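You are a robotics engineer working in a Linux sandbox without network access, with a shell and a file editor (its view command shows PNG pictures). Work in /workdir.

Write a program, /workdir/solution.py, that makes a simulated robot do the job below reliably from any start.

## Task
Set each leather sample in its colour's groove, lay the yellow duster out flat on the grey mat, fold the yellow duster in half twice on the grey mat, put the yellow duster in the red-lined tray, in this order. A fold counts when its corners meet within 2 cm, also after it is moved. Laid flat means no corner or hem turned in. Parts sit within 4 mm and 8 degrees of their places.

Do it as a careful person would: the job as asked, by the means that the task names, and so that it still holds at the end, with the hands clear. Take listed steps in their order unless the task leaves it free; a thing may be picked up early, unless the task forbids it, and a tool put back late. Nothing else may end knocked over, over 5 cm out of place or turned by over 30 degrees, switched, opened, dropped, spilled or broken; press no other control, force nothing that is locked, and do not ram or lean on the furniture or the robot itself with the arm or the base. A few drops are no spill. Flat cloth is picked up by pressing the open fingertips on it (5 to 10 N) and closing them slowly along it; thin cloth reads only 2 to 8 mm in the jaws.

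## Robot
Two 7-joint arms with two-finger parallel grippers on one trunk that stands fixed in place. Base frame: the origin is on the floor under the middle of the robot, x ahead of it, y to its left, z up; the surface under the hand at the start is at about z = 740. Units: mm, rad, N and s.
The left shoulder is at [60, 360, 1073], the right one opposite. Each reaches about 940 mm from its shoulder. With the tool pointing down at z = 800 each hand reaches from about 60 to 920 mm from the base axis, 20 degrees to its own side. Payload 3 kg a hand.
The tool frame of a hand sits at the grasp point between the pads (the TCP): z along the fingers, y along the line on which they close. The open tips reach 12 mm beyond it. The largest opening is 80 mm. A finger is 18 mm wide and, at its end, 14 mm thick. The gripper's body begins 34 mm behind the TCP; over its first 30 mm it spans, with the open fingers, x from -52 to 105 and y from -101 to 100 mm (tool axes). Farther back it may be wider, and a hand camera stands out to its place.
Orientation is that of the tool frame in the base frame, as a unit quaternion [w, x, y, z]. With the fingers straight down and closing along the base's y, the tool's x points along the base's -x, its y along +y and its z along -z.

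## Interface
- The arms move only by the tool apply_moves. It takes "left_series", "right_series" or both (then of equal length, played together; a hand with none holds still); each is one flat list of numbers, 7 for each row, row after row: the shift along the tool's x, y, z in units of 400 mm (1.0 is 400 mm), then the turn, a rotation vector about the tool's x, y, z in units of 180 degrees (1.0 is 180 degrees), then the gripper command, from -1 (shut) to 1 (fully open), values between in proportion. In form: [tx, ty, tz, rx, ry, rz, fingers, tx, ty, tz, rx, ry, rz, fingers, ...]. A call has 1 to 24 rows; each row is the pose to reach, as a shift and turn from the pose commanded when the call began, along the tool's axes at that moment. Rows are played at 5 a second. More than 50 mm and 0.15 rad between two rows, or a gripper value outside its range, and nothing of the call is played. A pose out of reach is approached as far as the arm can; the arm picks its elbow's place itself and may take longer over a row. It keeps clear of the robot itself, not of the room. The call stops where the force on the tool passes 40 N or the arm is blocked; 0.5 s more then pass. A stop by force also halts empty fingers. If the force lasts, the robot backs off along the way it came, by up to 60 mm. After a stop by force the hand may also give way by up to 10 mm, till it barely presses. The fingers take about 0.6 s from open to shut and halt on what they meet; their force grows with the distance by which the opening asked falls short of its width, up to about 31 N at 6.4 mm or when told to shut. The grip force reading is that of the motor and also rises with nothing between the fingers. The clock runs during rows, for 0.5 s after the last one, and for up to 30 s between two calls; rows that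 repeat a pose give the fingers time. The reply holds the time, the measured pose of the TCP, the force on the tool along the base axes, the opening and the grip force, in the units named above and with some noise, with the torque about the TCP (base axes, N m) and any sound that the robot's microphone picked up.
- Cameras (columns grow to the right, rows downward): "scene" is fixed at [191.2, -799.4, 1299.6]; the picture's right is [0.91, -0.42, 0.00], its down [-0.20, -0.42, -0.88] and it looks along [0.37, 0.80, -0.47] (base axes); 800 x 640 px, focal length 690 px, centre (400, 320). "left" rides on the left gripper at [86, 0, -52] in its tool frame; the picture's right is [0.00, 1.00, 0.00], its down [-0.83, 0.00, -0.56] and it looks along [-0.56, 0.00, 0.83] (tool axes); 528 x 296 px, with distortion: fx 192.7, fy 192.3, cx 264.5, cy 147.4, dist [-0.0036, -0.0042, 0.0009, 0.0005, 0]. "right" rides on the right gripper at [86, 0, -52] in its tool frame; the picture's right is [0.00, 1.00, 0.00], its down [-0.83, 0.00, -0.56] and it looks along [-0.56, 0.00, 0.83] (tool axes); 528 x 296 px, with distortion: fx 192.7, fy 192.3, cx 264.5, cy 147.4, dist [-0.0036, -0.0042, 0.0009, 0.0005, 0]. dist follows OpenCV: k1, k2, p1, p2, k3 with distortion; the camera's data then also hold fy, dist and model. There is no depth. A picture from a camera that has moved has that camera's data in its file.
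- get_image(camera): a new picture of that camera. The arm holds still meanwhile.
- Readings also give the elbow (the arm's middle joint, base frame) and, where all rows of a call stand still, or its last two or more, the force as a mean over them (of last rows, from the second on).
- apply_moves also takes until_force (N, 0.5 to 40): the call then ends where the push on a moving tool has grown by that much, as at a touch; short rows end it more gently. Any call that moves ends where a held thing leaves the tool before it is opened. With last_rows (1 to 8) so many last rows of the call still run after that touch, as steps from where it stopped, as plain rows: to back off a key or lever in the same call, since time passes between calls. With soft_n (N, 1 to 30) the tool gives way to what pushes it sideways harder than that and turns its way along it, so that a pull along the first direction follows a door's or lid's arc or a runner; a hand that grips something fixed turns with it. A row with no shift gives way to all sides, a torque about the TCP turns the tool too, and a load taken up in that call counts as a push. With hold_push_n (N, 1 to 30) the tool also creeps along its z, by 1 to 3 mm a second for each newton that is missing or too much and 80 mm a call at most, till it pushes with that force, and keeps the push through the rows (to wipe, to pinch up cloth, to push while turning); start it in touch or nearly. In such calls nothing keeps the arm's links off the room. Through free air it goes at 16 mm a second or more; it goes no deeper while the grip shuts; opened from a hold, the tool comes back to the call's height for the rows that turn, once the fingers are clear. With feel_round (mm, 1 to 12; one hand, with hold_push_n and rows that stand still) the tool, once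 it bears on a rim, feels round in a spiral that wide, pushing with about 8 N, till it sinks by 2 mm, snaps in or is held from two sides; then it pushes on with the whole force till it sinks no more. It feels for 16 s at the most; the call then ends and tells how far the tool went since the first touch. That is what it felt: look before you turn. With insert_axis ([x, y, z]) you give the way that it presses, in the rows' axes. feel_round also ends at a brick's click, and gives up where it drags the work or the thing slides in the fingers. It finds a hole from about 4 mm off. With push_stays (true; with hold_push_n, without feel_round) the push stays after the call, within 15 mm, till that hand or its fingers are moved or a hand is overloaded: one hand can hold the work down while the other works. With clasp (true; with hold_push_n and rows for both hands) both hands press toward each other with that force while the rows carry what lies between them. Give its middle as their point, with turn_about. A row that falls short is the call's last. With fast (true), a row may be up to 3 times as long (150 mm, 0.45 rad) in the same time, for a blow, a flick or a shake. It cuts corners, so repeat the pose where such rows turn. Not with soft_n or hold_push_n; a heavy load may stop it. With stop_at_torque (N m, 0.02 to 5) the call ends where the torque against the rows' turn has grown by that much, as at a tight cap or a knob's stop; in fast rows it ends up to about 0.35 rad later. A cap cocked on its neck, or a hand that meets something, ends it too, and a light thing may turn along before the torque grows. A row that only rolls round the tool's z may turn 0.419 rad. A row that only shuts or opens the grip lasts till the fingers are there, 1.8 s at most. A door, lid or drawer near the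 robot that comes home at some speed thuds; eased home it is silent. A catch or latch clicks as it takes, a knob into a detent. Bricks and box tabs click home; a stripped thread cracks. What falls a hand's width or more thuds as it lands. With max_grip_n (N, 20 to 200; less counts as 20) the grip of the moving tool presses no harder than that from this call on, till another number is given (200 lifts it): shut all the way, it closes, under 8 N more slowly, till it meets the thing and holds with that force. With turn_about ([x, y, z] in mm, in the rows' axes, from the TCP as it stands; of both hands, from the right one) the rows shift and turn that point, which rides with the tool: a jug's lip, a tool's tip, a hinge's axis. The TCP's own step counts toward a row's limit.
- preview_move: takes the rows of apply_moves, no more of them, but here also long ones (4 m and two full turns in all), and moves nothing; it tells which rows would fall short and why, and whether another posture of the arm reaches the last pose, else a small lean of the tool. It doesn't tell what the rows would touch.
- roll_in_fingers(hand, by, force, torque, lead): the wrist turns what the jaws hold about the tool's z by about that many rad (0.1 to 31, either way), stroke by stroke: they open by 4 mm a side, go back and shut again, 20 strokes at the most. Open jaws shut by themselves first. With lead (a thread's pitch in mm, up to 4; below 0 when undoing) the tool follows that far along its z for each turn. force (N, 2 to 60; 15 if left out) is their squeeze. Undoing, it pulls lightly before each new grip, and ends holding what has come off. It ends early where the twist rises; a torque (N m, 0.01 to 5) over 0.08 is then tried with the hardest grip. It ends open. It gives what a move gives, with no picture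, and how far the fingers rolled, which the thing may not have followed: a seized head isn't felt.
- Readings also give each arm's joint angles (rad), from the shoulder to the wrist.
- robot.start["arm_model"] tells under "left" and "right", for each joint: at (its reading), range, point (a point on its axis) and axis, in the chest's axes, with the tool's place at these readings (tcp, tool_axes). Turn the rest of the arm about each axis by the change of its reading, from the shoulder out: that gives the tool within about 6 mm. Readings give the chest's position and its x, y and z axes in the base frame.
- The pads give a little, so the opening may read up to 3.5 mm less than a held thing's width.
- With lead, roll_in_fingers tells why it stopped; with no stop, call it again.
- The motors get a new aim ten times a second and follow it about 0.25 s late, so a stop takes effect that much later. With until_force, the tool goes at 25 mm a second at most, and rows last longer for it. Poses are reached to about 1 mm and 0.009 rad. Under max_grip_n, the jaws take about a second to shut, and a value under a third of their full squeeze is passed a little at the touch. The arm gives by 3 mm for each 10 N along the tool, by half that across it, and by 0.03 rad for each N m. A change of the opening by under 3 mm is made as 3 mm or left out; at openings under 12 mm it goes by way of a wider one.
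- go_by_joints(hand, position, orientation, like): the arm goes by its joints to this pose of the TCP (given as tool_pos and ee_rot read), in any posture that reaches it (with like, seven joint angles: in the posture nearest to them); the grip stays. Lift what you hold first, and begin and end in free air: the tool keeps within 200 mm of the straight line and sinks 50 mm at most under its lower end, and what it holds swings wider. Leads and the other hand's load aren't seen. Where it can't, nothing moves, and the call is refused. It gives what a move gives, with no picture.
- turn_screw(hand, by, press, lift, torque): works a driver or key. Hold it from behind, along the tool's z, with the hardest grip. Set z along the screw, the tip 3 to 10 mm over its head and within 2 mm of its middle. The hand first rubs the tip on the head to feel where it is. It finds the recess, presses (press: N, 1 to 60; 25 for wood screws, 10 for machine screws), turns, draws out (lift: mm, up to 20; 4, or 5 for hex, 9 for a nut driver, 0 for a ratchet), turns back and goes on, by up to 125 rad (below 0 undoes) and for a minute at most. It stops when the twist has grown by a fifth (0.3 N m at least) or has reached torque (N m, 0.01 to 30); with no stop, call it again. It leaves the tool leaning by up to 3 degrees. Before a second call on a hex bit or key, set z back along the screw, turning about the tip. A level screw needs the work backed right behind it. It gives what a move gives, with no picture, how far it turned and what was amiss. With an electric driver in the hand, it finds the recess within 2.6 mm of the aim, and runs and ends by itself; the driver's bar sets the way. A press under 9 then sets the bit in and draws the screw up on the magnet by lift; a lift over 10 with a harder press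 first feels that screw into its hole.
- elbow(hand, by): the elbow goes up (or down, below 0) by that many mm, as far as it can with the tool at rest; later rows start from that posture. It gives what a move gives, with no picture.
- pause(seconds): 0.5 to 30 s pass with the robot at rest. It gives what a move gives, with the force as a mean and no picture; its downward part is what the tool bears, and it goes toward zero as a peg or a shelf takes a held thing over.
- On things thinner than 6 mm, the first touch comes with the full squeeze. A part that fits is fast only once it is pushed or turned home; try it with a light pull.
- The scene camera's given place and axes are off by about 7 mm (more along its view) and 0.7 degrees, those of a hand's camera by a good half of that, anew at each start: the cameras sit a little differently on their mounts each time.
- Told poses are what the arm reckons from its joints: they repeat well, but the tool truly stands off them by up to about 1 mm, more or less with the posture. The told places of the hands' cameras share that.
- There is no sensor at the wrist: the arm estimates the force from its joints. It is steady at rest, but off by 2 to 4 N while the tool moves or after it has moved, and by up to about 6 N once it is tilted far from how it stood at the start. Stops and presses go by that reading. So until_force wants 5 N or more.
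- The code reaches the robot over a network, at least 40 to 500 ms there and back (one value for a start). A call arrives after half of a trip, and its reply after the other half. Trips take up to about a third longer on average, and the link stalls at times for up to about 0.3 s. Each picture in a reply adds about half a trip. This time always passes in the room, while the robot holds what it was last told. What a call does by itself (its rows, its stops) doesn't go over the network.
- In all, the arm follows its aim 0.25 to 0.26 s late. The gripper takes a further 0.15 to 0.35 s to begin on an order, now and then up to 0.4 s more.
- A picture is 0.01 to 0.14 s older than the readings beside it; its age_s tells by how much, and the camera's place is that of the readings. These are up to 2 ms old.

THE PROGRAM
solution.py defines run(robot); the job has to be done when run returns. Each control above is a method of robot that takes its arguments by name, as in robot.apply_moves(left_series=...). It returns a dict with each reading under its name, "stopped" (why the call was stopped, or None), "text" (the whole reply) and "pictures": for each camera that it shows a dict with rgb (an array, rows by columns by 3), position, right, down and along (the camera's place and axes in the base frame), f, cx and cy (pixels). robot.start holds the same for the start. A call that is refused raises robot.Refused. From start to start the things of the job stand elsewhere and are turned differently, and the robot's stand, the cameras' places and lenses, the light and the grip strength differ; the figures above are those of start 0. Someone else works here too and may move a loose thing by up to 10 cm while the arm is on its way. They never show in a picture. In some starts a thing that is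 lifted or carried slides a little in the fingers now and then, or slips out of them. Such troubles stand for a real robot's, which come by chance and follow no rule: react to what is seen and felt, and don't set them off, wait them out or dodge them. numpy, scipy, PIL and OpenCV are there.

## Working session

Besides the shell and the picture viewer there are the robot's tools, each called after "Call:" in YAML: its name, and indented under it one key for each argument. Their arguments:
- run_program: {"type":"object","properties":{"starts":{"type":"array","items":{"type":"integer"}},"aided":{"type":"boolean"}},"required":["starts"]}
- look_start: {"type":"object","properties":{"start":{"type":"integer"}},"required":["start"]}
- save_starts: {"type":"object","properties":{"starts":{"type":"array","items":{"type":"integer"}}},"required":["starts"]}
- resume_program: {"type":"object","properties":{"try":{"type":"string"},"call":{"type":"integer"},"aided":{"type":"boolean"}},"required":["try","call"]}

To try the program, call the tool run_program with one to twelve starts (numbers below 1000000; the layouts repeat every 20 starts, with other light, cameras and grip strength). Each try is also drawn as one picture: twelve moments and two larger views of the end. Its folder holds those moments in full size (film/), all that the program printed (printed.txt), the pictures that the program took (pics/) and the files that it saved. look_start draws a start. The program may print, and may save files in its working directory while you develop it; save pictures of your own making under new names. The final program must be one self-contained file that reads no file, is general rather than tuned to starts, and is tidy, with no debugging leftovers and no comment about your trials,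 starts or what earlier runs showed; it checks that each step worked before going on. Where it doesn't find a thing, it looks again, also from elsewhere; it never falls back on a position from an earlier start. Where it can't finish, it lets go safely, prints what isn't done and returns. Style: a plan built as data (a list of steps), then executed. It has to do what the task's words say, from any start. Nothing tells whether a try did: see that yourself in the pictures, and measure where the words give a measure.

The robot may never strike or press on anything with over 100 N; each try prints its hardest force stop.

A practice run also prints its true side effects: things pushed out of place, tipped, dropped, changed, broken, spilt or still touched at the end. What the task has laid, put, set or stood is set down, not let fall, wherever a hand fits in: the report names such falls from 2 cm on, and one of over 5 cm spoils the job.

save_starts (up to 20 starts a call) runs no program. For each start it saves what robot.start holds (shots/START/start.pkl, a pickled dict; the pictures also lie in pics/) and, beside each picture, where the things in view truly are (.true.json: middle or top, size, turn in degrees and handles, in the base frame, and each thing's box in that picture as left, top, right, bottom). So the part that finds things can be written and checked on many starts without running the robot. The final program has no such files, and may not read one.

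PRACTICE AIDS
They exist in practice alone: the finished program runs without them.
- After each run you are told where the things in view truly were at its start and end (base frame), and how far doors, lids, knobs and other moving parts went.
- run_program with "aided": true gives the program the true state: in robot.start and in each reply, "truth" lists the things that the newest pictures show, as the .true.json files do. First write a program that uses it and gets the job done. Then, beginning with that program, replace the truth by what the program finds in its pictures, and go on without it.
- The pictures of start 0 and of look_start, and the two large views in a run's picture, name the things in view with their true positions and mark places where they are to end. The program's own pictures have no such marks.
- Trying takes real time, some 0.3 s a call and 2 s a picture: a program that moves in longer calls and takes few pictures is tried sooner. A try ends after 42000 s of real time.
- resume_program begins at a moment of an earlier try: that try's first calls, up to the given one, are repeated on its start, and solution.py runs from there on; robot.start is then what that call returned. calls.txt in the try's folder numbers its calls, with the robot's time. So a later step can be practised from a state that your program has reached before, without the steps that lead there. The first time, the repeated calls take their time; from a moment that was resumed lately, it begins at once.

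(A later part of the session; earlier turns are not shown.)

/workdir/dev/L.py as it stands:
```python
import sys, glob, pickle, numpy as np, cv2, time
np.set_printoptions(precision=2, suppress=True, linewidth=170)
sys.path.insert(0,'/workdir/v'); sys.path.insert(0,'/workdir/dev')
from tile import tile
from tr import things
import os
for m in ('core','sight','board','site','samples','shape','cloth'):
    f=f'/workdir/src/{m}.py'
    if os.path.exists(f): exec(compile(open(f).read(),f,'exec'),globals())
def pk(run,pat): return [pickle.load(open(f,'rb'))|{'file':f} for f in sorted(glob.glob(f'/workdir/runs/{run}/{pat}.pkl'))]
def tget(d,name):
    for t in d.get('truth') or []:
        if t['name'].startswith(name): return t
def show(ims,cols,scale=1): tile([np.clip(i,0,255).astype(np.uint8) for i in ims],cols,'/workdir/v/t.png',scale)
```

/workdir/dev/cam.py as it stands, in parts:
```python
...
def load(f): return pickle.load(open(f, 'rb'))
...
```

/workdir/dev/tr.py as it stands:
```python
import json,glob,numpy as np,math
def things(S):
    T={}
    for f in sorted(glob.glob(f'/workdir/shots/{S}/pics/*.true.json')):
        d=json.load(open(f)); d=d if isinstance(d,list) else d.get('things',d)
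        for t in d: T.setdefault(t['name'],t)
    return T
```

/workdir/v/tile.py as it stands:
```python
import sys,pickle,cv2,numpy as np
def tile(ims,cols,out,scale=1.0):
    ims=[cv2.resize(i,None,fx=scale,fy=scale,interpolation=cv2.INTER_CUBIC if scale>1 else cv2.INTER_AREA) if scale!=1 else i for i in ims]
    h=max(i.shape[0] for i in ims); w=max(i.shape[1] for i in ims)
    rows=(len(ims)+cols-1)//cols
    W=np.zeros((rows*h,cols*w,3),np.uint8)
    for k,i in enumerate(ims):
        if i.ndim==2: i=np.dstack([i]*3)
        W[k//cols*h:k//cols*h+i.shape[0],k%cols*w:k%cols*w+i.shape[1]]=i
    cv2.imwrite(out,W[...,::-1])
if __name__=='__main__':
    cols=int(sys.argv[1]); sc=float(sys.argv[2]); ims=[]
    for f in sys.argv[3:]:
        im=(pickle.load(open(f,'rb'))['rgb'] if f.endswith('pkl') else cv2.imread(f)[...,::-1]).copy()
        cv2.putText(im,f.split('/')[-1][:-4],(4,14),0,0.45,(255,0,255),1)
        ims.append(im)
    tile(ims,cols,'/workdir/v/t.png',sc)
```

Call:
run_program:
  starts: [8,6,12,10,17,4]
  aided: true

```text
start 8: the program ran to its end; ended at 597 s after 228 calls; force stops 0; side effects: none; picture: runs/063_start8/film.png
truly, at the start (base frame, mm): grooved sample board middle [512.0, -200.0, 748.0], turned 109.0 degrees; tan leather sample middle [776.0, -293.0, 745.0], turned -94.0 degrees; black leather sample middle [656.0, -348.0, 745.0], turned -92.0 degrees; red leather sample middle [795.0, -345.0, 745.0], turned -91.0 degrees; teal leather sample middle [474.0, -371.0, 745.0], turned -101.0 degrees; brown studded leather sample middle [714.0, -391.0, 745.0], turned 93.0 degrees; silver glitter leather sample middle [668.0, -302.0, 745.0], turned -100.0 degrees; pink glitter leather sample middle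 [775.0, -244.0, 745.0], turned 105.0 degrees; yellow duster middle [827.0, 297.0, 759.0], its own corners [[906.0, 349.0, 741.0], [915.0, 251.0, 748.0], [754.0, 309.0, 743.0], [841.0, 380.0, 741.0]], 26% lying open; grey mat top [617.0, 10.0, 742.0], turned 90.0 degrees; cloth tray top [532.0, 339.0, 744.0], turned -91.0 degrees; pink tin middle [557.0, -755.0, 755.0], turned -90.0 degrees; red-lined tray middle [532.0, 339.0, 752.0], turned -91.0 degrees; folded teal t-shirt middle [573.0, -552.0, 771.0], turned -89.0 degrees; folded teal t-shirt middle [576.0, -548.0, 750.0], turned -91.0 degrees
truly, at the end (base frame, mm): grooved sample board middle [512.0, -200.0, 748.0], turned 109.0 degrees; tan leather sample middle [776.0, -293.0, 745.0], turned -94.0 degrees; black leather sample middle [656.0, -348.0, 745.0], turned -92.0 degrees; red leather sample middle [795.0, -345.0, 745.0], turned -91.0 degrees; teal leather sample middle [474.0, -371.0, 745.0], turned -101.0 degrees; brown studded leather sample middle [714.0, -391.0, 745.0], turned 93.0 degrees; silver glitter leather sample middle [668.0, -302.0, 745.0], turned -100.0 degrees; pink glitter leather sample middle [775.0, -244.0, 745.0], turned 105.0 degrees; yellow duster middle [613.0, 101.0, 753.0], its own corners [[559.0, 6.0, 750.0], [527.0, 137.0, 753.0], [564.0, 65.0, 743.0], [563.0, 12.0, 743.0]], 30% lying open; grey mat top [617.0, 10.0, 742.0], turned 90.0 degrees; cloth tray top [532.0, 339.0, 744.0], turned -91.0 degrees; folded teal t-shirt middle [573.0, -552.0, 771.0], turned -89.0 degrees; folded teal t-shirt middle [576.0, -548.0, 750.0], turned -91.0 degrees; red-lined tray middle [532.0, 339.0, 752.0], turned -91.0 degrees; pink tin middle [557.0, -755.0, 755.0], turned -90.0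 degrees; sample leaflet middle [961.0, -277.0, 873.0], turned -88.0 degrees
he duster out flat on t: tray [-2.6  1.2  0. ] [-0.1 55.   0. ]
flaws {} tip #2:45 z-0.2 w2.8 [14 t91 open 0.35 cov 0.30]
A 31 [23. 21.] 0 286 #0:5 z1.4 w2.4 span 269>369 [15 t123 open 0.32 cov 0.30]
D 88 [165.  77.] 6 230 #1:3 z2.2 w1.6 span 208>263 [16 t157 open 0.56 cov 0.54]

>> lay the duster out flat on t: flaws {'far': 63, 'near': 61, 'left': 45, 'right': 123} tip #0:7 z1.5 w1.8 [17 t180 open 0.42 cov 0.38]
A 112 [153.  55.] 1 341 #2:11 z1.4 w2.2 span 306>385 [18 t211 open 0.28 cov 0.26]
D 116 [136.  29.] 4 230 #1:11 z3.2 w1.8 span 205>233 [19 t242 open 0.72 cov 0.70]

>> lay the duster out flat on t: flaws {'far': 57, 'near': 9, 'right': 56} z1.2 w1.8 z1.6 w2.0 span 257>264 [20 t281 open 0.96 cov 0.94 box 302 293@11,46 dent 6 fl 6 9 5 12 z 5 1 3 9]
[21 t302 open 0.95 cov 0.93 box 302 292@-22,51 dent 9 fl 5 4 8 10 z 5 1 3 8]
[22 t321 open 0.97 cov 0.94 box 301 294@-21,51 dent 7 fl 5 4 8 5 z 3 1 3 8]

>> lay the duster out flat on t: flaws {'far': 15, 'near': 15, 'left': 9} z1.3 w2.0 z1.3 w2.2 span 261>264 [23 t369 open 0.96 cov 0.95 box 297 295@8,54 dent 5 fl 6 2 5 5 z 3 7 1 6]
[24 t390 open 0.98 cov 0.96 box 296 297@-28,54 dent 7 fl 5 2 5 4 z 3 8 1 7]
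[25 t409 open 0.98 cov 0.97 box 299 297@-23,54 dent 8 fl 6 2 5 11 z 0 8 1 1]

>> lay the duster out flat on t: flaws {'far': 26, 'near': 7, 'left': 9} z1.3 STOP 420.8 ['go:262', 'gather:1393', 'pinch:1385', 'catch:1402'] stopped in row 10 (left hand): the held thing left the tool; the commanded pose is now the measured one
Could not lay the duster out flat on the mat yet: stopped in row 10 (left hand): the held thing left the tool; the commanded pose is now the measured one
[26 t431 open 0.99 cov 0.96 box 295 298@-25,55 dent 8 fl 6 7 5 11 z 0 19 1 1]

>> lay the duster out flat on t: flaws {'far': 22, 'near': 11, 'left': 16} z1.6 w2.2 z1.3 w2.0 span 258>264 [27 t467 open 0.97 cov 0.95 box 297 294@7,59 dent 10 fl 10 3 9 2 z -1 1 15 11]
[28 t487 open 0.98 cov 0.96 box 298 297@-25,54 dent 12 fl 8 3 3 2 z 1 1 15 9]
[29 t505 open 1.00 cov 0.97 box 298 298@-24,53 dent 4 fl 5 3 4 2 z 1 1 10 9]

>> fold the duster in half: z1.4 w2.2 z1.5 w2.2 [30 t543 open 0.51 cov 0.49 box 151 304@7,58 dent 7 fl 1 1 5 1 z 4 2 1 9 gaps 7 12]

>> fold the duster in half agai: top z2.5 z2.3 w1.6 [31 t567 open 0.50 z 3 7 1 10 gaps 16 23]
z2.6 w1.8 [32 t596 open 0.30 cov 0.30 box 184 196@0,92 dent 34 fl 18 21 5 2 z 8 11 1 1 gaps 10 53 60 82 130 135]
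UNDONE
[[35.0, -334.0], [1.0, -203.0], [39.0, -275.0], [39.0, -328.0]]
596.5 861

start 6: the program ran to its end; ended at 364 s after 144 calls; force stops 0; side effects: none; picture: runs/063_start6/film.png
truly, at the start (base frame, mm): grooved sample board middle [345.0, -317.0, 748.0], turned -80.0 degrees; tan leather sample middle [697.0, -302.0, 745.0], turned 176.0 degrees; black leather sample middle [543.0, -418.0, 745.0], turned -80.0 degrees; red leather sample middle [642.0, -485.0, 745.0], turned -106.0 degrees; teal leather sample middle [505.0, -327.0, 745.0], turned -99.0 degrees; brown studded leather sample middle [439.0, -485.0, 745.0], turned -79.0 degrees; silver glitter leather sample middle [499.0, -376.0, 745.0], turned -85.0 degrees; pink glitter leather sample middle [604.0, -336.0, 745.0], turned -35.0 degrees; yellow duster middle [638.0, 241.0, 757.0], its own corners [[724.0, 275.0, 741.0], [723.0, 190.0, 741.0], [563.0, 280.0, 741.0], [645.0, 333.0, 741.0]], 22% lying open; grey mat top [467.0, -90.0, 742.0], turned 90.0 degrees; cloth tray top [387.0, 206.0, 744.0], turned -91.0 degrees; red-lined tray middle [387.0, 206.0, 752.0], turned -91.0 degrees; sample leaflet middle [816.0, -305.0, 873.0], turned -90.0 degrees
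truly, at the end (base frame, mm): grooved sample board middle [345.0, -317.0, 748.0], turned -80.0 degrees; tan leather sample middle [697.0, -302.0, 745.0], turned 176.0 degrees; black leather sample middle [543.0, -418.0, 745.0], turned -80.0 degrees; red leather sample middle [642.0, -485.0, 745.0], turned -106.0 degrees; teal leather sample middle [505.0, -327.0, 745.0], turned -99.0 degrees; brown studded leather sample middle [439.0, -485.0, 745.0], turned -79.0 degrees; silver glitter leather sample middle [499.0, -376.0, 745.0], turned -85.0 degrees; pink glitter leather sample middle [604.0, -336.0, 745.0], turned -35.0 degrees; yellow duster middle [392.0, 213.0, 750.0], its own corners [[313.0, 270.0, 745.0], [341.0, 256.0, 745.0], [343.0, 301.0, 753.0], [349.0, 300.0, 745.0]], 28% lying open; grey mat top [467.0, -90.0, 742.0], turned 90.0 degrees; cloth tray top [387.0, 206.0, 744.0], turned -91.0 degrees; red-lined tray middle [387.0, 206.0, 752.0], turned -91.0 degrees; folded teal t-shirt middle [423.0, -652.0, 771.0], turned -89.0 degrees; folded teal t-shirt middle [426.0, -648.0, 750.0], turned -91.0 degrees; blue-lined tray middle [632.0, -655.0, 750.0], turned -90.0 degrees; pink tin middle [407.0, -855.0, 755.0], turned -90.0 degrees

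>> find the grey mat: left [-5.1  4.6  2.5 -0.6 -0.  -0.3] 754.3 right [-4.8  2.2  2.5  0.1 -0.3 -0.3] 754.1 [11 t64 open 0.22 cov 0.18]

>> lay the duster out flat on t: tray [-0.8  0.   0. ] [-0.02 38.07  0.  ]
flaws {'near': 158} tip #1:5 z0.4 w3.1 [14 t98 open 0.44 cov 0.39]
A 107 [58. 29.] 1 289 #3:7 z1.5 w2.0 span 258>332 [15 t130 open 0.39 cov 0.37]
D 81 [246.  89.] 7 253 #2:5 z3.1 w2.2 span 230>263 [16 t164 open 0.94 cov 0.94 box 303 293@15,38 dent 6 fl 2 3 1 7 z 23 1 1 2]
untwist [1.705, 0.881, -2.107, 2.683, 0.81, 1.162, -1.007] [-0.387, -0.469, 0.003, 2.744, 0.005, 0.867, -0.38] None
[17 t192 open 0.97 cov 0.96 box 296 299@-18,30 dent 4 fl 4 3 2 6 z 23 1 1 2]
[18 t212 open 0.98 cov 0.97 box 298 298@-17,30 dent 4 fl 2 4 2 5 z 4 1 1 2]

>> fold the duster in half: z1.5 w2.2 z1.4 w2.2 [19 t253 open 0.51 cov 0.49 box 152 298@5,37 dent 5 fl 1 4 4 1 z 1 1 1 1 gaps 3 6]

>> fold the duster in half agai: top z2.4 z1.6 w1.5 [20 t276 open 0.49 z 1 2 2 1 gaps 3 3]
z2.8 w2.4 [21 t306 open 0.28 cov 0.27 box 156 172@12,32 dent 23 fl 5 9 5 2 z 4 3 2 1 gaps 7 8 33 38 40 45]

>> put the duster in the red-li: untwist [1.077, -0.113, -0.738, 2.323, 0.063, 1.279, 0.325] [-0.264, -0.099, 0.581, 2.318, 0.183, 1.297, 0.22] None
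tray [-0.9 -0.4  0. ] [-0.02 37.87  0.  ]
regrasp 4.4 3.3 regrasp 11.7 2.9 [25 t335 open 0.24 z 4 3 1 1 gaps 4 9 34 36 43 44]
[26 t343 open 0.08 z 24 22 74 71 gaps 10 16 57 65 66 75]
hang drop [144. 146.  94.  97.] dist [145. 146. 106. 106.]
3.3 2.9
untwist [-1.365, -0.557, 1.66, 2.349, 0.66, 1.279, -0.171] [0.243, 0.054, 0.089, 2.391, 0.145, 1.077, 0.246] None
[27 t363 open 0.28 cov 0.28 box 155 181@-78,304 dent 35 fl 4 15 2 1 z 3 3 11 3 gaps 10 31 44 45 46 47]
UNDONE
[[-74.0, 63.0], [-46.0, 50.0], [-45.0, 95.0], [-39.0, 94.0]]
363.1 585

start 12: the program ran to its end; ended at 401 s after 156 calls; force stops 0; side effects: none; picture: runs/063_start12/film.png
truly, at the start (base frame, mm): grooved sample board middle [358.0, -151.0, 748.0], turned 107.0 degrees; tan leather sample middle [635.0, -360.0, 745.0], turned 64.0 degrees; black leather sample middle [515.0, -278.0, 745.0], turned -91.0 degrees; red leather sample middle [631.0, -275.0, 745.0], turned 91.0 degrees; teal leather sample middle [551.0, -184.0, 745.0], turned -93.0 degrees; brown studded leather sample middle [495.0, -332.0, 745.0], turned -116.0 degrees; silver glitter leather sample middle [548.0, -240.0, 745.0], turned -88.0 degrees; pink glitter leather sample middle [647.0, -195.0, 745.0], turned 137.0 degrees; yellow duster middle [670.0, 343.0, 758.0], its own corners [[750.0, 363.0, 741.0], [762.0, 294.0, 752.0], [581.0, 367.0, 741.0], [661.0, 433.0, 741.0]], 25% lying open; grey mat top [467.0, 60.0, 742.0], turned 90.0 degrees; cloth tray top [373.0, 380.0, 744.0], turned -86.0 degrees; sample leaflet middle [817.0, -173.0, 873.0], turned -90.0 degrees; red-lined tray middle [373.0, 380.0, 752.0], turned -86.0 degrees; folded teal t-shirt middle [423.0, -502.0, 771.0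], turned -89.0 degrees; blue-lined tray middle [632.0, -505.0, 750.0], turned -90.0 degrees; folded teal t-shirt middle [426.0, -498.0, 750.0], turned -91.0 degrees
truly, at the end (base frame, mm): grooved sample board middle [358.0, -151.0, 748.0], turned 107.0 degrees; tan leather sample middle [635.0, -360.0, 745.0], turned 64.0 degrees; black leather sample middle [515.0, -278.0, 745.0], turned -91.0 degrees; red leather sample middle [631.0, -275.0, 745.0], turned 91.0 degrees; teal leather sample middle [551.0, -184.0, 745.0], turned -93.0 degrees; brown studded leather sample middle [495.0, -332.0, 745.0], turned -116.0 degrees; silver glitter leather sample middle [548.0, -240.0, 745.0], turned -88.0 degrees; pink glitter leather sample middle [647.0, -195.0, 745.0], turned 137.0 degrees; yellow duster middle [466.0, 62.0, 752.0], its own corners [[472.0, -77.0, 743.0], [504.0, 212.0, 743.0], [487.0, 197.0, 743.0], [422.0, -84.0, 743.0]], 28% lying open; grey mat top [467.0, 60.0, 742.0], turned 90.0 degrees; cloth tray top [373.0, 380.0, 744.0], turned -86.0 degrees; red-lined tray middle [373.0, 380.0, 752.0], turned -86.0 degrees; sample leaflet middle [817.0, -173.0, 873.0], turned -90.0 degrees; folded teal t-shirt middle [426.0, -498.0, 750.0], turned -91.0 degrees; folded teal t-shirt middle [423.0, -502.0, 771.0], turned -89.0 degrees

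>> find the grey mat: left [-1.6  2.3 -0.3  0.  -0.1  0. ] 754.4 right [-0.6  1.2 -4.2  0.2 -0.1  0.2] 756.2 [11 t62 open 0.25 cov 0.23]

>> lay the duster out flat on t: tray [ 0.2 -0.9  1. ] [ 0.01 55.    0.  ]
flaws {} tip #0:20 z3.4 w4.8 [14 t93 open 0.35 cov 0.30]
A 83 [76. 88.] 3 263 #2:1 z-1.1 w2.2 span 237>327 [15 t125 open 0.44 cov 0.42]
D 91 [260. 147.] 3 271 #1:2 z2.4 w0.0 z2.3 w0.0 z2.2 w2.2 span 258>264 [16 t171 open 0.77 cov 0.75 box 284 292@41,84 dent 17 fl 6 14 3 11]

>> lay the duster out flat on t: flaws {'far': 22, 'right': 20} z1.4 w2.2 z0.5 w2.4 span 250>257 [17 t216 open 0.71 cov 0.69]

>> lay the duster out flat on t: flaws {'far': 49, 'near': 71, 'left': 27, 'right': 49} z1.8 w2.2 z-1.1 w0.0 z-1.1 w1.4 span 228>262 untwist [-0.646, 0.321, 1.199, 1.81, -0.084, 1.553, 0.604] [0.38, 0.136, 0.049, 1.81, 0.154, 1.562, 0.401] None
[18 t274 open 0.84 cov 0.83 box 291 268@12,63 dent 7 fl 2 6 3 5]

>> lay the duster out flat on t: flaws {'far': 38, 'near': 31, 'left': 17, 'right': 9} z1.5 w2.2 z-1.4 w1.9 span 251>263 [19 t322 open 0.96 cov 0.95 box 295 295@8,52 dent 15 fl 6 5 5 6 z 14 16 1 11]
SHORT left travel [ 535.  113. 1089.] [312. 241. 885.] 
untwist [-0.679, 0.201, 1.267, 2.566, 2.731, -0.572, -3.643] [-0.288, -0.641, 1.025, 3.032, 0.86, 0.698, -1.546] None
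untwist [-1.407, -0.499, 1.443, 1.766, 0.478, 1.857, -0.047] [0.134, -0.002, 0.176, 1.798, 0.119, 1.724, 0.305] None
[21 t351 open 0.98 cov 0.96 box 297 297@-16,43 dent 15 fl 6 6 6 7 z 14 16 -1 8]
[22 t370 open 0.99 cov 0.97 box 297 298@-13,43 dent 5 fl 2 5 6 6 z 13 13 -1 8]

>> fold the duster in half: z1.4 w2.2 z-1.1 w1.9 STOP 394.5 ['both:1430', 'fold_first:1676', 'execute:1805', 'run:1933'] a move was refused: row 1 steps farther than a row can; nothing moved
Could not fold the duster in half yet: a move was refused: row 1 steps farther than a row can; nothing moved
UNDONE
[[59.0, -463.0], [116.0, -178.0], [97.0, -191.0], [8.0, -466.0]]
400.5 621

start 10: the program ran to its end; ended at 371 s after 157 calls; force stops 0; side effects: none; picture: runs/063_start10/film.png
truly, at the start (base frame, mm): grooved sample board middle [372.0, -301.0, 746.0], turned -89.0 degrees; tan leather sample middle [614.0, -395.0, 745.0], turned 98.0 degrees; black leather sample middle [505.0, -329.0, 745.0], turned -97.0 degrees; red leather sample middle [650.0, -305.0, 745.0], turned -74.0 degrees; teal leather sample middle [503.0, -227.0, 745.0], turned -101.0 degrees; brown studded leather sample middle [508.0, -392.0, 745.0], turned -93.0 degrees; silver glitter leather sample middle [506.0, -276.0, 745.0], turned -86.0 degrees; pink glitter leather sample middle [661.0, -217.0, 745.0], turned 118.0 degrees; yellow duster middle [636.0, 323.0, 758.0], its own corners [[706.0, 389.0, 741.0], [740.0, 310.0, 741.0], [557.0, 344.0, 741.0], [574.0, 383.0, 741.0]], 24% lying open; grey mat top [467.0, 10.0, 742.0], turned 90.0 degrees; cloth tray top [368.0, 325.0, 744.0], turned -90.0 degrees; sample leaflet middle [827.0, -231.0, 873.0], turned -91.0 degrees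; red-lined tray middle [368.0, 325.0, 752.0], turned -90.0 degrees; blue-lined tray middle [632.0, -555.0, 750.0], turned -90.0 degrees; folded teal t-shirt middle [422.0, -552.0, 771.0], turned -89.0 degrees
truly, at the end (base frame, mm): grooved sample board middle [372.0, -301.0, 746.0], turned -89.0 degrees; tan leather sample middle [614.0, -395.0, 745.0], turned 98.0 degrees; black leather sample middle [505.0, -329.0, 745.0], turned -97.0 degrees; red leather sample middle [650.0, -305.0, 745.0], turned -74.0 degrees; teal leather sample middle [503.0, -227.0, 745.0], turned -101.0 degrees; brown studded leather sample middle [508.0, -392.0, 745.0], turned -93.0 degrees; silver glitter leather sample middle [506.0, -276.0, 745.0], turned -86.0 degrees; pink glitter leather sample middle [661.0, -217.0, 745.0], turned 118.0 degrees; yellow duster middle [358.0, 310.0, 754.0], its own corners [[302.0, 395.0, 752.0], [306.0, 299.0, 744.0], [301.0, 274.0, 759.0], [302.0, 387.0, 750.0]], 26% lying open; grey mat top [467.0, 10.0, 742.0], turned 90.0 degrees; cloth tray top [368.0, 325.0, 744.0], turned -90.0 degrees; red-lined tray middle [368.0, 325.0, 752.0], turned -90.0 degrees; folded teal t-shirt middle [422.0, -552.0, 771.0], turned -89.0 degrees; folded teal t-shirt middle [425.0, -548.0, 750.0], turned -91.0 degrees; blue-lined tray middle [632.0, -555.0, 750.0], turned -90.0 degrees; pink tin middle [407.0, -755.0, 755.0], turned -90.0 degrees

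>> find the grey mat: left [ 6.5  0.2  6.2 -0.4 -0.   0.5] 754.7 right [ 5.2 -0.5  6.1  0.4 -0.3 -0.1] 754.4 [11 t57 open 0.24 cov 0.21]

>> lay the duster out flat on t: tray [-0.4 -1.3 -1. ] [-0.   -1.99  0.  ]
flaws {} tip #1:5 z1.2 w3.0 [14 t87 open 0.39 cov 0.34]
A 93 [ 58. 168.] 3 321 #3:3 z1.1 w2.4 span 288>353 [15 t119 open 0.40 cov 0.38]
D 94 [241. 172.] 2 255 #0:1 z2.8 w2.1 span 231>263 [16 t150 open 0.85 cov 0.83 box 284 298@22,13 dent 13 fl 2 5 1 6]

>> lay the duster out flat on t: flaws {'far': 14, 'near': 8, 'left': 38, 'right': 19} z1.1 w2.1 z1.3 w2.1 span 253>263 [17 t188 open 0.97 cov 0.96 box 295 298@11,0 dent 12 fl 7 2 3 4 z 1 15 17 1]
[18 t207 open 0.99 cov 0.97 box 297 298@-22,-7 dent 14 fl 7 3 2 4 z 1 15 17 1]
[19 t226 open 1.00 cov 0.98 box 297 299@-22,-7 dent 3 fl 2 2 2 1 z 1 12 10 1]

>> fold the duster in half: z1.3 w2.1 z1.4 w2.1 [20 t265 open 0.51 cov 0.49 box 149 302@6,-2 dent 6 fl 2 4 1 1 z 1 1 1 1 gaps 2 2]

>> fold the duster in half agai: top z1.7 z1.8 w1.5 [21 t288 open 0.51 z 1 1 1 1 gaps 10 19]
z2.7 w3.0 [22 t318 open 0.27 cov 0.26 box 169 169@6,-22 dent 27 fl 1 15 6 5 z 19 0 6 9 gaps 28 30 63 72 75 75]

>> put the duster in the red-li: tray [ 0.6 -0.  -1. ] [-0.   -1.99  0.  ]
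regrasp 2.1 3.9 regrasp 2.1 3.0 [26 t342 open 0.23 z 20 0 1 11 gaps 25 29 64 64 70 78]
[27 t348 open 0.09 z 46 3 11 46 gaps 16 51 89 103 115 127]
hang drop [125. 167. 159. 124.] dist [129. 184. 196. 126.]
2.1 3.0
untwist [0.717, -0.853, -0.944, 2.719, -0.74, 1.145, 0.344] [-0.229, -0.527, -0.007, 2.772, -0.014, 0.901, -0.232] None
untwist [-2.056, 0.103, 2.135, 2.524, -0.052, 1.07, 0.134] [-0.169, -0.054, 0.251, 2.52, 0.049, 1.073, 0.051] None
[28 t371 open 0.26 cov 0.27 box 170 174@-111,301 dent 24 fl 5 3 15 4 z 10 2 17 8 gaps 8 30 88 96 113 121]
UNDONE
[[-68.0, 69.0], [-62.0, -27.0], [-67.0, -52.0], [-68.0, 61.0]]
370.9 585

start 17: the program ran to its end; ended at 412 s after 154 calls; force stops 0; side effects: none; picture: runs/063_start17/film.png
truly, at the start (base frame, mm): grooved sample board middle [455.0, -207.0, 748.0], turned 109.0 degrees; tan leather sample middle [721.0, -305.0, 745.0], turned -86.0 degrees; black leather sample middle [648.0, -363.0, 745.0], turned 3.0 degrees; red leather sample middle [727.0, -351.0, 745.0], turned -96.0 degrees; teal leather sample middle [716.0, -422.0, 745.0], turned -35.0 degrees; brown studded leather sample middle [557.0, -373.0, 745.0], turned -47.0 degrees; silver glitter leather sample middle [623.0, -258.0, 745.0], turned -69.0 degrees; pink glitter leather sample middle [785.0, -119.0, 745.0], turned 3.0 degrees; yellow duster middle [738.0, 325.0, 758.0], its own corners [[808.0, 362.0, 741.0], [824.0, 292.0, 745.0], [664.0, 362.0, 741.0], [753.0, 414.0, 741.0]], 22% lying open; grey mat top [567.0, 10.0, 742.0], turned 90.0 degrees; cloth tray top [481.0, 327.0, 744.0], turned -85.0 degrees; red-lined tray middle [481.0, 327.0, 752.0], turned -85.0 degrees; folded teal t-shirt middle [523.0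, -552.0, 771.0], turned -89.0 degrees; folded teal t-shirt middle [526.0, -548.0, 750.0], turned -91.0 degrees
truly, at the end (base frame, mm): grooved sample board middle [455.0, -207.0, 748.0], turned 109.0 degrees; tan leather sample middle [721.0, -305.0, 745.0], turned -86.0 degrees; red leather sample middle [727.0, -351.0, 745.0], turned -96.0 degrees; teal leather sample middle [716.0, -422.0, 745.0], turned -35.0 degrees; brown studded leather sample middle [557.0, -373.0, 745.0], turned -47.0 degrees; silver glitter leather sample middle [623.0, -258.0, 745.0], turned -69.0 degrees; pink glitter leather sample middle [785.0, -119.0, 745.0], turned 3.0 degrees; yellow duster middle [568.0, 34.0, 756.0], its own corners [[534.0, 111.0, 743.0], [485.0, 23.0, 743.0], [482.0, 28.0, 743.0], [520.0, 92.0, 743.0]], 19% lying open; grey mat top [567.0, 10.0, 742.0], turned 90.0 degrees; cloth tray top [481.0, 327.0, 744.0], turned -85.0 degrees; red-lined tray middle [481.0, 327.0, 752.0], turned -85.0 degrees; sample leaflet middle [925.0, -190.0, 873.0], turned -89.0 degrees

>> find the grey mat: left [ 0.8  0.3 -0.9  0.3  0.1 -0.1] 754.2 right [ 2.4 -5.5  4.4 -0.1 -0.1 -0.3] 753.9 [11 t64 open 0.22 cov 0.20]

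>> lay the duster out flat on t: tray [-1.   1.1  0. ] [-0.06 53.49  0.  ]
flaws {} tip #2:79 z0.1 w3.1 [14 t96 open 0.33 cov 0.29]
A 91 [59. 70.] 2 234 #0:1 z1.4 w2.3 span 205>327 [15 t132 open 0.43 cov 0.41]
D 101 [260. 177.] 2 267 #3:1 z2.4 w0.0 z2.4 w0.0 z2.6 w2.3 span 248>263 [16 t181 open 0.74 cov 0.72 box 285 279@51,79 dent 10 fl 6 12 3 9]

>> lay the duster out flat on t: flaws {'far': 27, 'right': 19} z1.4 w1.6 z1.5 w3.1 span 248>264 [17 t228 open 0.86 cov 0.85 box 297 291@10,29 dent 28 fl 3 3 18 2]

>> lay the duster out flat on t: flaws {'far': 14, 'near': 63, 'left': 6, 'right': 39} z1.4 w2.3 z1.4 w2.2 span 263>263 [18 t276 open 0.98 cov 0.96 box 298 294@8,55 dent 4 fl 6 2 4 0 z 1 1 12 14]
[19 t298 open 1.00 cov 0.98 box 299 298@-32,51 dent 5 fl 5 4 4 1 z -1 1 12 14]
[20 t318 open 1.00 cov 0.98 box 299 298@-29,51 dent 4 fl 3 3 4 1 z 0 1 9 10]

>> fold the duster in half: z1.6 w2.0 z1.4 w2.0 [21 t359 open 0.52 cov 0.49 box 149 298@8,55 dent 4 fl 0 1 3 2 z 9 2 1 0 gaps 5 10]

>> fold the duster in half agai: top z2.2 z1.3 w2.3 [22 t384 open 0.48 z 9 2 1 1 gaps 8 8]
z2.3 w0.0 z3.5 w2.2 SHORT left raise_and_carry [437. 124. 905.] [625.  66. 882.] 
SHORT right raise_and_carry [437.   2. 905.] [504.  66. 866.] 
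STOP 407.7 ['both:1430', 'lay_folded:1716', 'fold_second:1711', 'execute:1805'] a move was refused: row 1 steps farther than a row can; nothing moved
Could not fold the duster in half again yet: a move was refused: row 1 steps farther than a row can; nothing moved
SHORT left persist [618.  15. 785.] [606.  55. 884.] 
SHORT right persist [516.   4. 785.] [501.  58. 869.] 
UNDONE
[[35.0, -221.0], [-22.0, -304.0], [-24.0, -299.0], [19.0, -239.0]]
411.3 615

start 4: the program ran to its end; ended at 431 s after 164 calls; force stops 0; side effects: none; picture: runs/063_start4/film.png
truly, at the start (base frame, mm): grooved sample board middle [403.0, -454.0, 746.0], turned -87.0 degrees; tan leather sample middle [704.0, -443.0, 745.0], turned -90.0 degrees; black leather sample middle [551.0, -465.0, 745.0], turned -84.0 degrees; red leather sample middle [651.0, -532.0, 745.0], turned -103.0 degrees; teal leather sample middle [554.0, -370.0, 745.0], turned 71.0 degrees; brown studded leather sample middle [546.0, -520.0, 745.0], turned -117.0 degrees; silver glitter leather sample middle [545.0, -428.0, 745.0], turned -90.0 degrees; pink glitter leather sample middle [699.0, -375.0, 745.0], turned -87.0 degrees; yellow duster middle [703.0, 198.0, 756.0], its own corners [[764.0, 268.0, 741.0], [796.0, 193.0, 741.0], [627.0, 170.0, 741.0], [678.0, 280.0, 741.0]], 26% lying open; grey mat top [517.0, -140.0, 742.0], turned 90.0 degrees; cloth tray top [435.0, 183.0, 744.0], turned -90.0 degrees; red-lined tray middle [435.0, 183.0, 752.0], turned -90.0 degrees; folded teal t-shirt middle [473.0, -702.0, 771.0], turned -89.0 degrees; folded teal t-shirt middle [476.0, -698.0, 750.0], turned -91.0 degrees
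truly, at the end (base frame, mm): grooved sample board middle [403.0, -454.0, 746.0], turned -87.0 degrees; tan leather sample middle [704.0, -443.0, 745.0], turned -90.0 degrees; black leather sample middle [551.0, -465.0, 745.0], turned -84.0 degrees; red leather sample middle [651.0, -532.0, 745.0], turned -103.0 degrees; teal leather sample middle [554.0, -370.0, 745.0], turned 71.0 degrees; brown studded leather sample middle [546.0, -520.0, 745.0], turned -117.0 degrees; silver glitter leather sample middle [545.0, -428.0, 745.0], turned -90.0 degrees; pink glitter leather sample middle [699.0, -375.0, 745.0], turned -87.0 degrees; yellow duster middle [498.0, -112.0, 744.0], its own corners [[650.0, 27.0, 751.0], [364.0, 23.0, 743.0], [343.0, -255.0, 743.0], [631.0, -254.0, 756.0]], 96% lying open; grey mat top [517.0, -140.0, 742.0], turned 90.0 degrees; cloth tray top [435.0, 183.0, 744.0], turned -90.0 degrees; folded teal t-shirt middle [473.0, -702.0, 771.0], turned -89.0 degrees; folded teal t-shirt middle [476.0, -698.0, 750.0], turned -91.0 degrees; blue-lined tray middle [682.0, -705.0, 750.0], turned -90.0 degrees
2.4 z1.2 w2.4 span 249>263 [17 t194 open 0.83 cov 0.81 box 293 294@46,62 dent 13 fl 15 6 15 17]

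>> lay the duster out flat on t: flaws {'far': 37, 'right': 38} z1.1 w2.8 z1.2 w2.3 span 259>264 [18 t236 open 0.80 cov 0.78 box 290 293@48,64 dent 11 fl 13 10 11 18]

>> lay the duster out flat on t: flaws {'far': 36, 'right': 34} z1.0 w1.9 z1.4 w1.4 span 249>264 [19 t282 open 0.87 cov 0.84 box 279 291@11,50 dent 28 fl 27 1 3 4]

>> lay the duster out flat on t: flaws {'far': 36, 'near': 12, 'right': 25} z1.0 w2.8 z1.3 w2.3 span 243>263 [20 t322 open 0.94 cov 0.91 box 293 290@17,37 dent 11 fl 1 10 6 8 z 13 1 1 14]
[21 t342 open 0.94 cov 0.93 box 297 292@-22,26 dent 15 fl 1 12 7 9 z 12 1 1 14]
[22 t362 open 0.96 cov 0.94 box 301 292@-20,26 dent 8 fl 4 11 5 4 z 9 1 1 14]

>> lay the duster out flat on t: flaws {'far': 18, 'near': 16, 'left': 15, 'right': 9} SHORT left spread [ 341. -256.  830.] [ 440. -188.  951.] 
SHORT right spread [ 637. -255.  830.] [ 532. -371.  904.] 
SHORT left travel [ 357. -244.  766.] [ 401. -216.  881.] 
Could not lay the duster out flat on the mat yet: the hand does not reach the spot
untwist [-2.59, 0.745, 2.154, 2.665, -0.698, 1.065, 0.096] [-0.436, -0.431, -0.005, 2.712, 0.002, 0.859, -0.447] None
[23 t384 open 0.96 cov 0.94 box 301 293@-20,26 dent 8 fl 4 11 6 4 z 9 1 1 14]

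>> lay the duster out flat on t: flaws {'far': 18, 'near': 16, 'left': 14, 'right': 9} SHORT left spread [ 341. -256.  830.] [ 441. -188.  950.] 
SHORT right spread [ 636. -254.  830.] [ 533. -371.  905.] 
SHORT left travel [ 357. -244.  766.] [ 401. -214.  881.] 
Could not lay the duster out flat on the mat yet: the hand does not reach the spot
untwist [-2.379, 1.016, 2.005, 2.63, -0.935, 1.285, 0.279] [-0.429, -0.428, -0.012, 2.709, -0.007, 0.862, -0.442] None
[24 t407 open 0.96 cov 0.94 box 300 293@-20,26 dent 8 fl 4 11 7 3 z 9 1 1 14]

>> lay the duster out flat on t: flaws {'far': 18, 'near': 17, 'left': 14, 'right': 10} SHORT left spread [ 341. -256.  830.] [ 441. -189.  950.] 
SHORT right spread [ 636. -254.  830.] [ 533. -372.  904.] 
SHORT left travel [ 356. -244.  766.] [ 400. -215.  881.] 
Could not lay the duster out flat on the mat yet: the hand does not reach the spot
untwist [-2.381, 1.028, 2.007, 2.635, -0.939, 1.285, 0.284] [-0.433, -0.433, -0.005, 2.712, -0.002, 0.859, -0.44] None
[25 t430 open 0.96 cov 0.94 box 301 292@-20,26 dent 8 fl 5 11 6 3 z 9 1 1 14]
UNDONE
[[219.0, -151.0], [-67.0, -160.0], [-83.0, -438.0], [205.0, -432.0]]
430.4 552
```

```bash
cd /workdir; cat dev/pv.py dev/hv.py dev/hz.py; ls runs/063_start10 | head -50; tail -8 runs/063_start12/calls.txt | cut -c1-400
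```

```text
# usage: pv.py cols RUN:n,n,n ... -> top views with the outline and true corners
from L import *
ims=[]
cols=int(sys.argv[1]); size=float(os.environ.get('S',640)); px=int(os.environ.get('P',320))
for a in sys.argv[2:]:
    run,ns=a.split(':')
    for n in ns.split(','):
        d=pk(run,'%03d_*'%int(n))[0]; v=View(d,d['mount'],d['gain']); t=tget(d,'yellow'); c=np.array(t['own_corners'])
        mid=c[:,:2].mean(0); pl=Plan(v,mid,size,744,size/px); im=np.clip(pl.rgb*pl.seen[...,None],0,255).astype(np.uint8)[::-1,::-1].copy()
        P=lambda p:(int(px-1-(p[1]-pl.origin[1])/pl.scale),int(px-1-(p[0]-pl.origin[0])/pl.scale))
        for i,q in enumerate(c): cv2.circle(im,P(q),3,(255,0,0),-1); cv2.putText(im,str(i),(P(q)[0]+4,P(q)[1]-3),0,0.45,(0,255,255),1)
        cv2.putText(im,'%s:%s %.2f'%(run.split('start')[1],n,t['lies_open']),(4,14),0,0.5,(255,60,255),1)
        ims.append(im)
show(ims,cols)
# usage: hv.py cols RUN:n,n -> raw hand pictures
from L import *
ims=[]
for a in sys.argv[2:]:
    run,ns=a.split(':')
    for n in ns.split(','):
        d=pk(run,'%03d_*'%int(n))[0]; im=np.asarray(d['rgb']).copy(); cv2.putText(im,d['file'].split('/')[-1][:-4],(4,14),0,0.5,(255,60,255),1); ims.append(im)
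show(ims,int(sys.argv[1]))
# usage: hz.py cols RUN:n,n -> zoomed hand pictures round the fingers
from L import *
ims=[]
for a in sys.argv[2:]:
    run,ns=a.split(':')
    for n in ns.split(','):
        d=pk(run,'%03d_*'%int(n))[0]; im=cv2.resize(np.asarray(d['rgb'])[int(os.environ.get("R0",160)):int(os.environ.get("R0",160))+136,134:394],None,fx=2,fy=2,interpolation=cv2.INTER_CUBIC); cv2.putText(im,d['file'].split('/')[-1][:-4],(4,14),0,0.5,(255,60,255),1); ims.append(im)
show(ims,int(sys.argv[1]))
000_l_search_mat.pkl
001_l_get_bearings.pkl
002_l_get_bearings.pkl
003_l_get_bearings.pkl
004_l_get_bearings.pkl
005_l_get_bearings.pkl
006_r_get_bearings.pkl
007_r_get_bearings.pkl
008_r_get_bearings.pkl
009_r_get_bearings.pkl
010_r_get_bearings.pkl
011_l_is_flat.pkl
012_l_find_tray.pkl
013_l_find_tray.pkl
014_r_open_up.pkl
015_l_open_up.pkl
016_l_spread.pkl
017_l_spread.pkl
018_l_spread.pkl
019_l_is_flat.pkl
020_l_lies_folded.pkl
021_l_hem.pkl
022_l_lies_folded.pkl
023_l_find_tray.pkl
024_l_find_tray.pkl
025_l_regrasp.pkl
026_r_regrasp.pkl
027_l_hang.pkl
028_l_lies_folded.pkl
calls.txt
film
film.png
pics
printed.txt
sc_hang.png
solution.py
148 381.5 s apply_moves
149 382.7 s apply_moves
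150 385.0 s apply_moves
151 388.7 s apply_moves
152 393.6 s apply_moves
153 394.5 s apply_moves
154 397.9 s apply_moves
155 400.5 s apply_moves
```

```bash
cd /workdir/dev; cat L.py; S=400 P=400 python3 pv.py 4 063_start6:19,21 063_start10:20,22 063_start8:30,32 063_start17:21 063_start6:27; cp ../v/t.png ../v/t1.png; python3 hv.py 2 063_start6:20 063_start10:21 063_start8:31 063_start17:22
```

```text
import sys, glob, pickle, numpy as np, cv2, time
np.set_printoptions(precision=2, suppress=True, linewidth=170)
sys.path.insert(0,'/workdir/v'); sys.path.insert(0,'/workdir/dev')
from tile import tile
from tr import things
import os
for m in ('core','sight','board','site','samples','shape','cloth'):
    f=f'/workdir/src/{m}.py'
    if os.path.exists(f): exec(compile(open(f).read(),f,'exec'),globals())
def pk(run,pat): return [pickle.load(open(f,'rb'))|{'file':f} for f in sorted(glob.glob(f'/workdir/runs/{run}/{pat}.pkl'))]
def tget(d,name):
    for t in d.get('truth') or []:
        if t['name'].startswith(name): return t
def show(ims,cols,scale=1): tile([np.clip(i,0,255).astype(np.uint8) for i in ims],cols,'/workdir/v/t.png',scale)
```

View /workdir/v/t1.png

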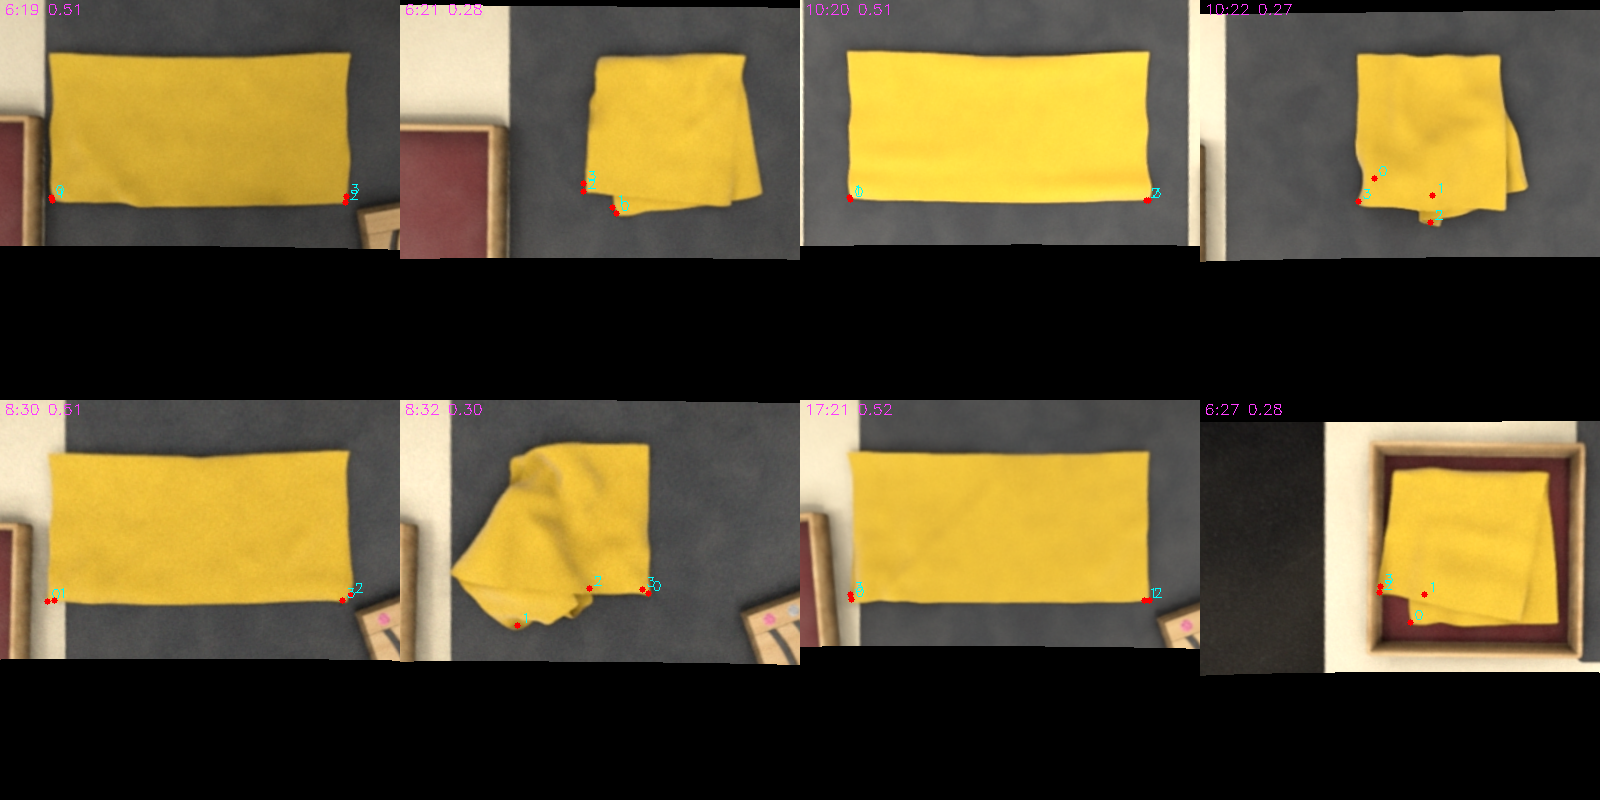

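View /workdir/v/t.png

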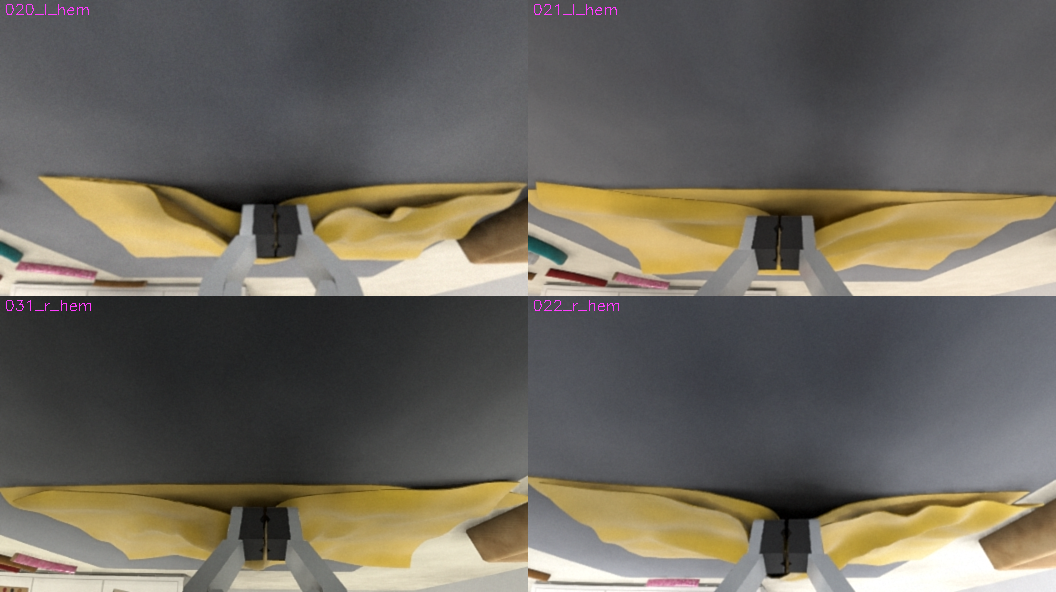

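```bash
cd /workdir; cat dev/cal.py; cat src/state.py; for s in 10:265 6:253 17:359 8:543; do awk -v t=${s#*:} '$2>t-1.5 && $2<t+3' runs/063_start${s%:*}/calls.txt | tr '\n' ';'; echo; done
python3 - <<'E'
import pickle,glob,numpy as np
np.set_printoptions(precision=2,suppress=True,linewidth=200)
for s,n in ((17,22),(8,31),(10,21),(6,20)):
    d=pickle.load(open(glob.glob(f'/workdir/runs/063_start{s}/{n:03d}*.pkl')[0],'rb')); r=d['reading']
    for h in ('left','right'): print(s,h,r[h+'_tool_pos'],r[h+'_joint angles'],r[h+'_elbow'])
st=pickle.load(open('/workdir/shots/0/start.pkl','rb')); print(st['arm_model'])
E
```

```text
# usage: cal.py RUN -> src/state.py with the calibration of that run
from L import *
ds=pk(sys.argv[1],'*'); o={}
for d in ds: o[d['side']]=(d['mount'].tolist(),d['gain'].tolist())
open('/workdir/src/state.py','w').write('CAL = %r\n'%o)
CAL = {'left': ([4.182285872925672, -0.39104464719901294, 3.1369094451987873, 0.18782064146639796, -0.13992244664853762, 0.20516115607345795], [0.9807156438499868, 1.0133804188579218, 1.006501808394314]), 'right': ([-1.2213123998837176, 3.63067072057165, 0.8190174618000599, 0.1999093716214692, 0.04265822752278729, 0.13459907190611403], [1.0185409175111693, 1.0146765885615967, 0.9683657083657085])}
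110 264.8 s apply_moves;111 264.9 s get_image;
97 252.7 s apply_moves;98 253.0 s get_image;
132 359.4 s apply_moves;133 359.8 s get_image;
207 543.2 s apply_moves;208 543.4 s get_image;
17 left [645.0, 317.5, 899.8] [-0.342, 0.49, 0.452, 1.869, -0.211, 1.07, -2.92] [274.1, 398.1, 1317.0]
17 right [503.0, 67.5, 769.2] [0.599, 0.674, 0.15, 2.0, -0.682, 0.384, 1.325] [268.0, -203.0, 1269.0]
8 left [694.2, 322.5, 899.4] [-0.661, 0.824, 0.909, 1.618, -0.613, 1.274, -2.731] [310.1, 472.0, 1250.1]
8 right [551.6, 73.5, 769.2] [0.646, 0.742, 0.073, 1.864, -0.532, 0.41, 1.18] [275.1, -190.0, 1250.1]
10 left [402.1, 3.3, 769.7] [1.035, 0.475, -0.25, 2.44, -0.489, 0.098, 1.304] [187.9, 184.9, 1318.0]
10 right [545.2, -244.3, 899.8] [0.532, 0.234, -0.314, 2.222, 0.145, 0.93, -3.028] [201.9, -306.1, 1362.1]
6 left [398.6, -57.4, 769.6] [1.166, 0.541, -0.26, 2.306, -0.265, 0.188, 1.216] [170.8, 156.0, 1302.9]
6 right [546.3, -305.6, 899.9] [-0.494, 0.239, 0.604, 2.26, -0.143, 0.915, -2.939] [206.0, -385.7, 1364.0]
{'left': {'at': [0.23283, -0.16214, 0.09634, 2.38325, 0.02147, 0.92206, 0.31521], 'range': [[-2.86234, 2.86234], [-1.72788, 1.72788], [-2.86234, 2.86234], [0.10472, 3.03687], [-2.86234, 2.86234], [-0.57596, 3.12414], [-3.64774, 2.07694]], 'point': [[60.0, 360.0, 0.0], [60.0, 360.0, 0.0], [10.3, 371.8, 311.9], [87.4, 345.4, 325.1], [424.7, 233.3, 158.1], [424.7, 233.3, 158.1], [508.1, 206.0, 50.9]], 'axis': [[0.0, 0.0, -1.0], [0.2308, 0.973, 0.0], [0.1571, -0.0373, -0.9869], [0.322, 0.9466, 0.0155], [-0.7561, 0.2473, 0.6059], [0.3097, 0.9508, -0.0016], [0.0025, 0.0008, 1.0]], 'slides': [False, False, False, False, False, False, False], 'tcp': [507.9, 205.9, -49.1], 'tool_axes': [[-1.0, -0.0004, 0.0025], [-0.0004, 1.0, -0.0008], [-0.0025, -0.0008, -1.0]]}, 'right': {'at': [0.22532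, 0.23789, 0.07453, 1.87571, -0.02059, 1.0287, 0.3084], 'range': [[-2.86234, 2.86234], [-1.72788, 1.72788], [-2.86234, 2.86234], [0.10472, 3.03687], [-2.86234, 2.86234], [-0.57596, 3.12414], [-3.64774, 2.07694]], 'point': [[60.0, -360.0, 0.0], [60.0, -360.0, 0.0], [132.6, -343.4, 307.1], [209.1, -319.5, 287.7], [563.6, -208.4, 160.3], [563.6, -208.4, 160.3], [647.5, -181.7, 53.3]], 'axis': [[0.0, 0.0, 1.0], [-0.2235, 0.9747, 0.0], [0.2297, 0.0527, 0.9718], [-0.2933, 0.9558, 0.0175], [0.8163, 0.26, -0.5159], [-0.3035, 0.9528, -0.0001], [0.0001, 0.0, -1.0]], 'slides': [False, False, False, False, False, False, False], 'tcp': [647.5, -181.7, -46.7], 'tool_axes': [[-1.0, 0.0001, -0.0001], [0.0001, 1.0, 0.0], [0.0001, 0.0, -1.0]]}}
```

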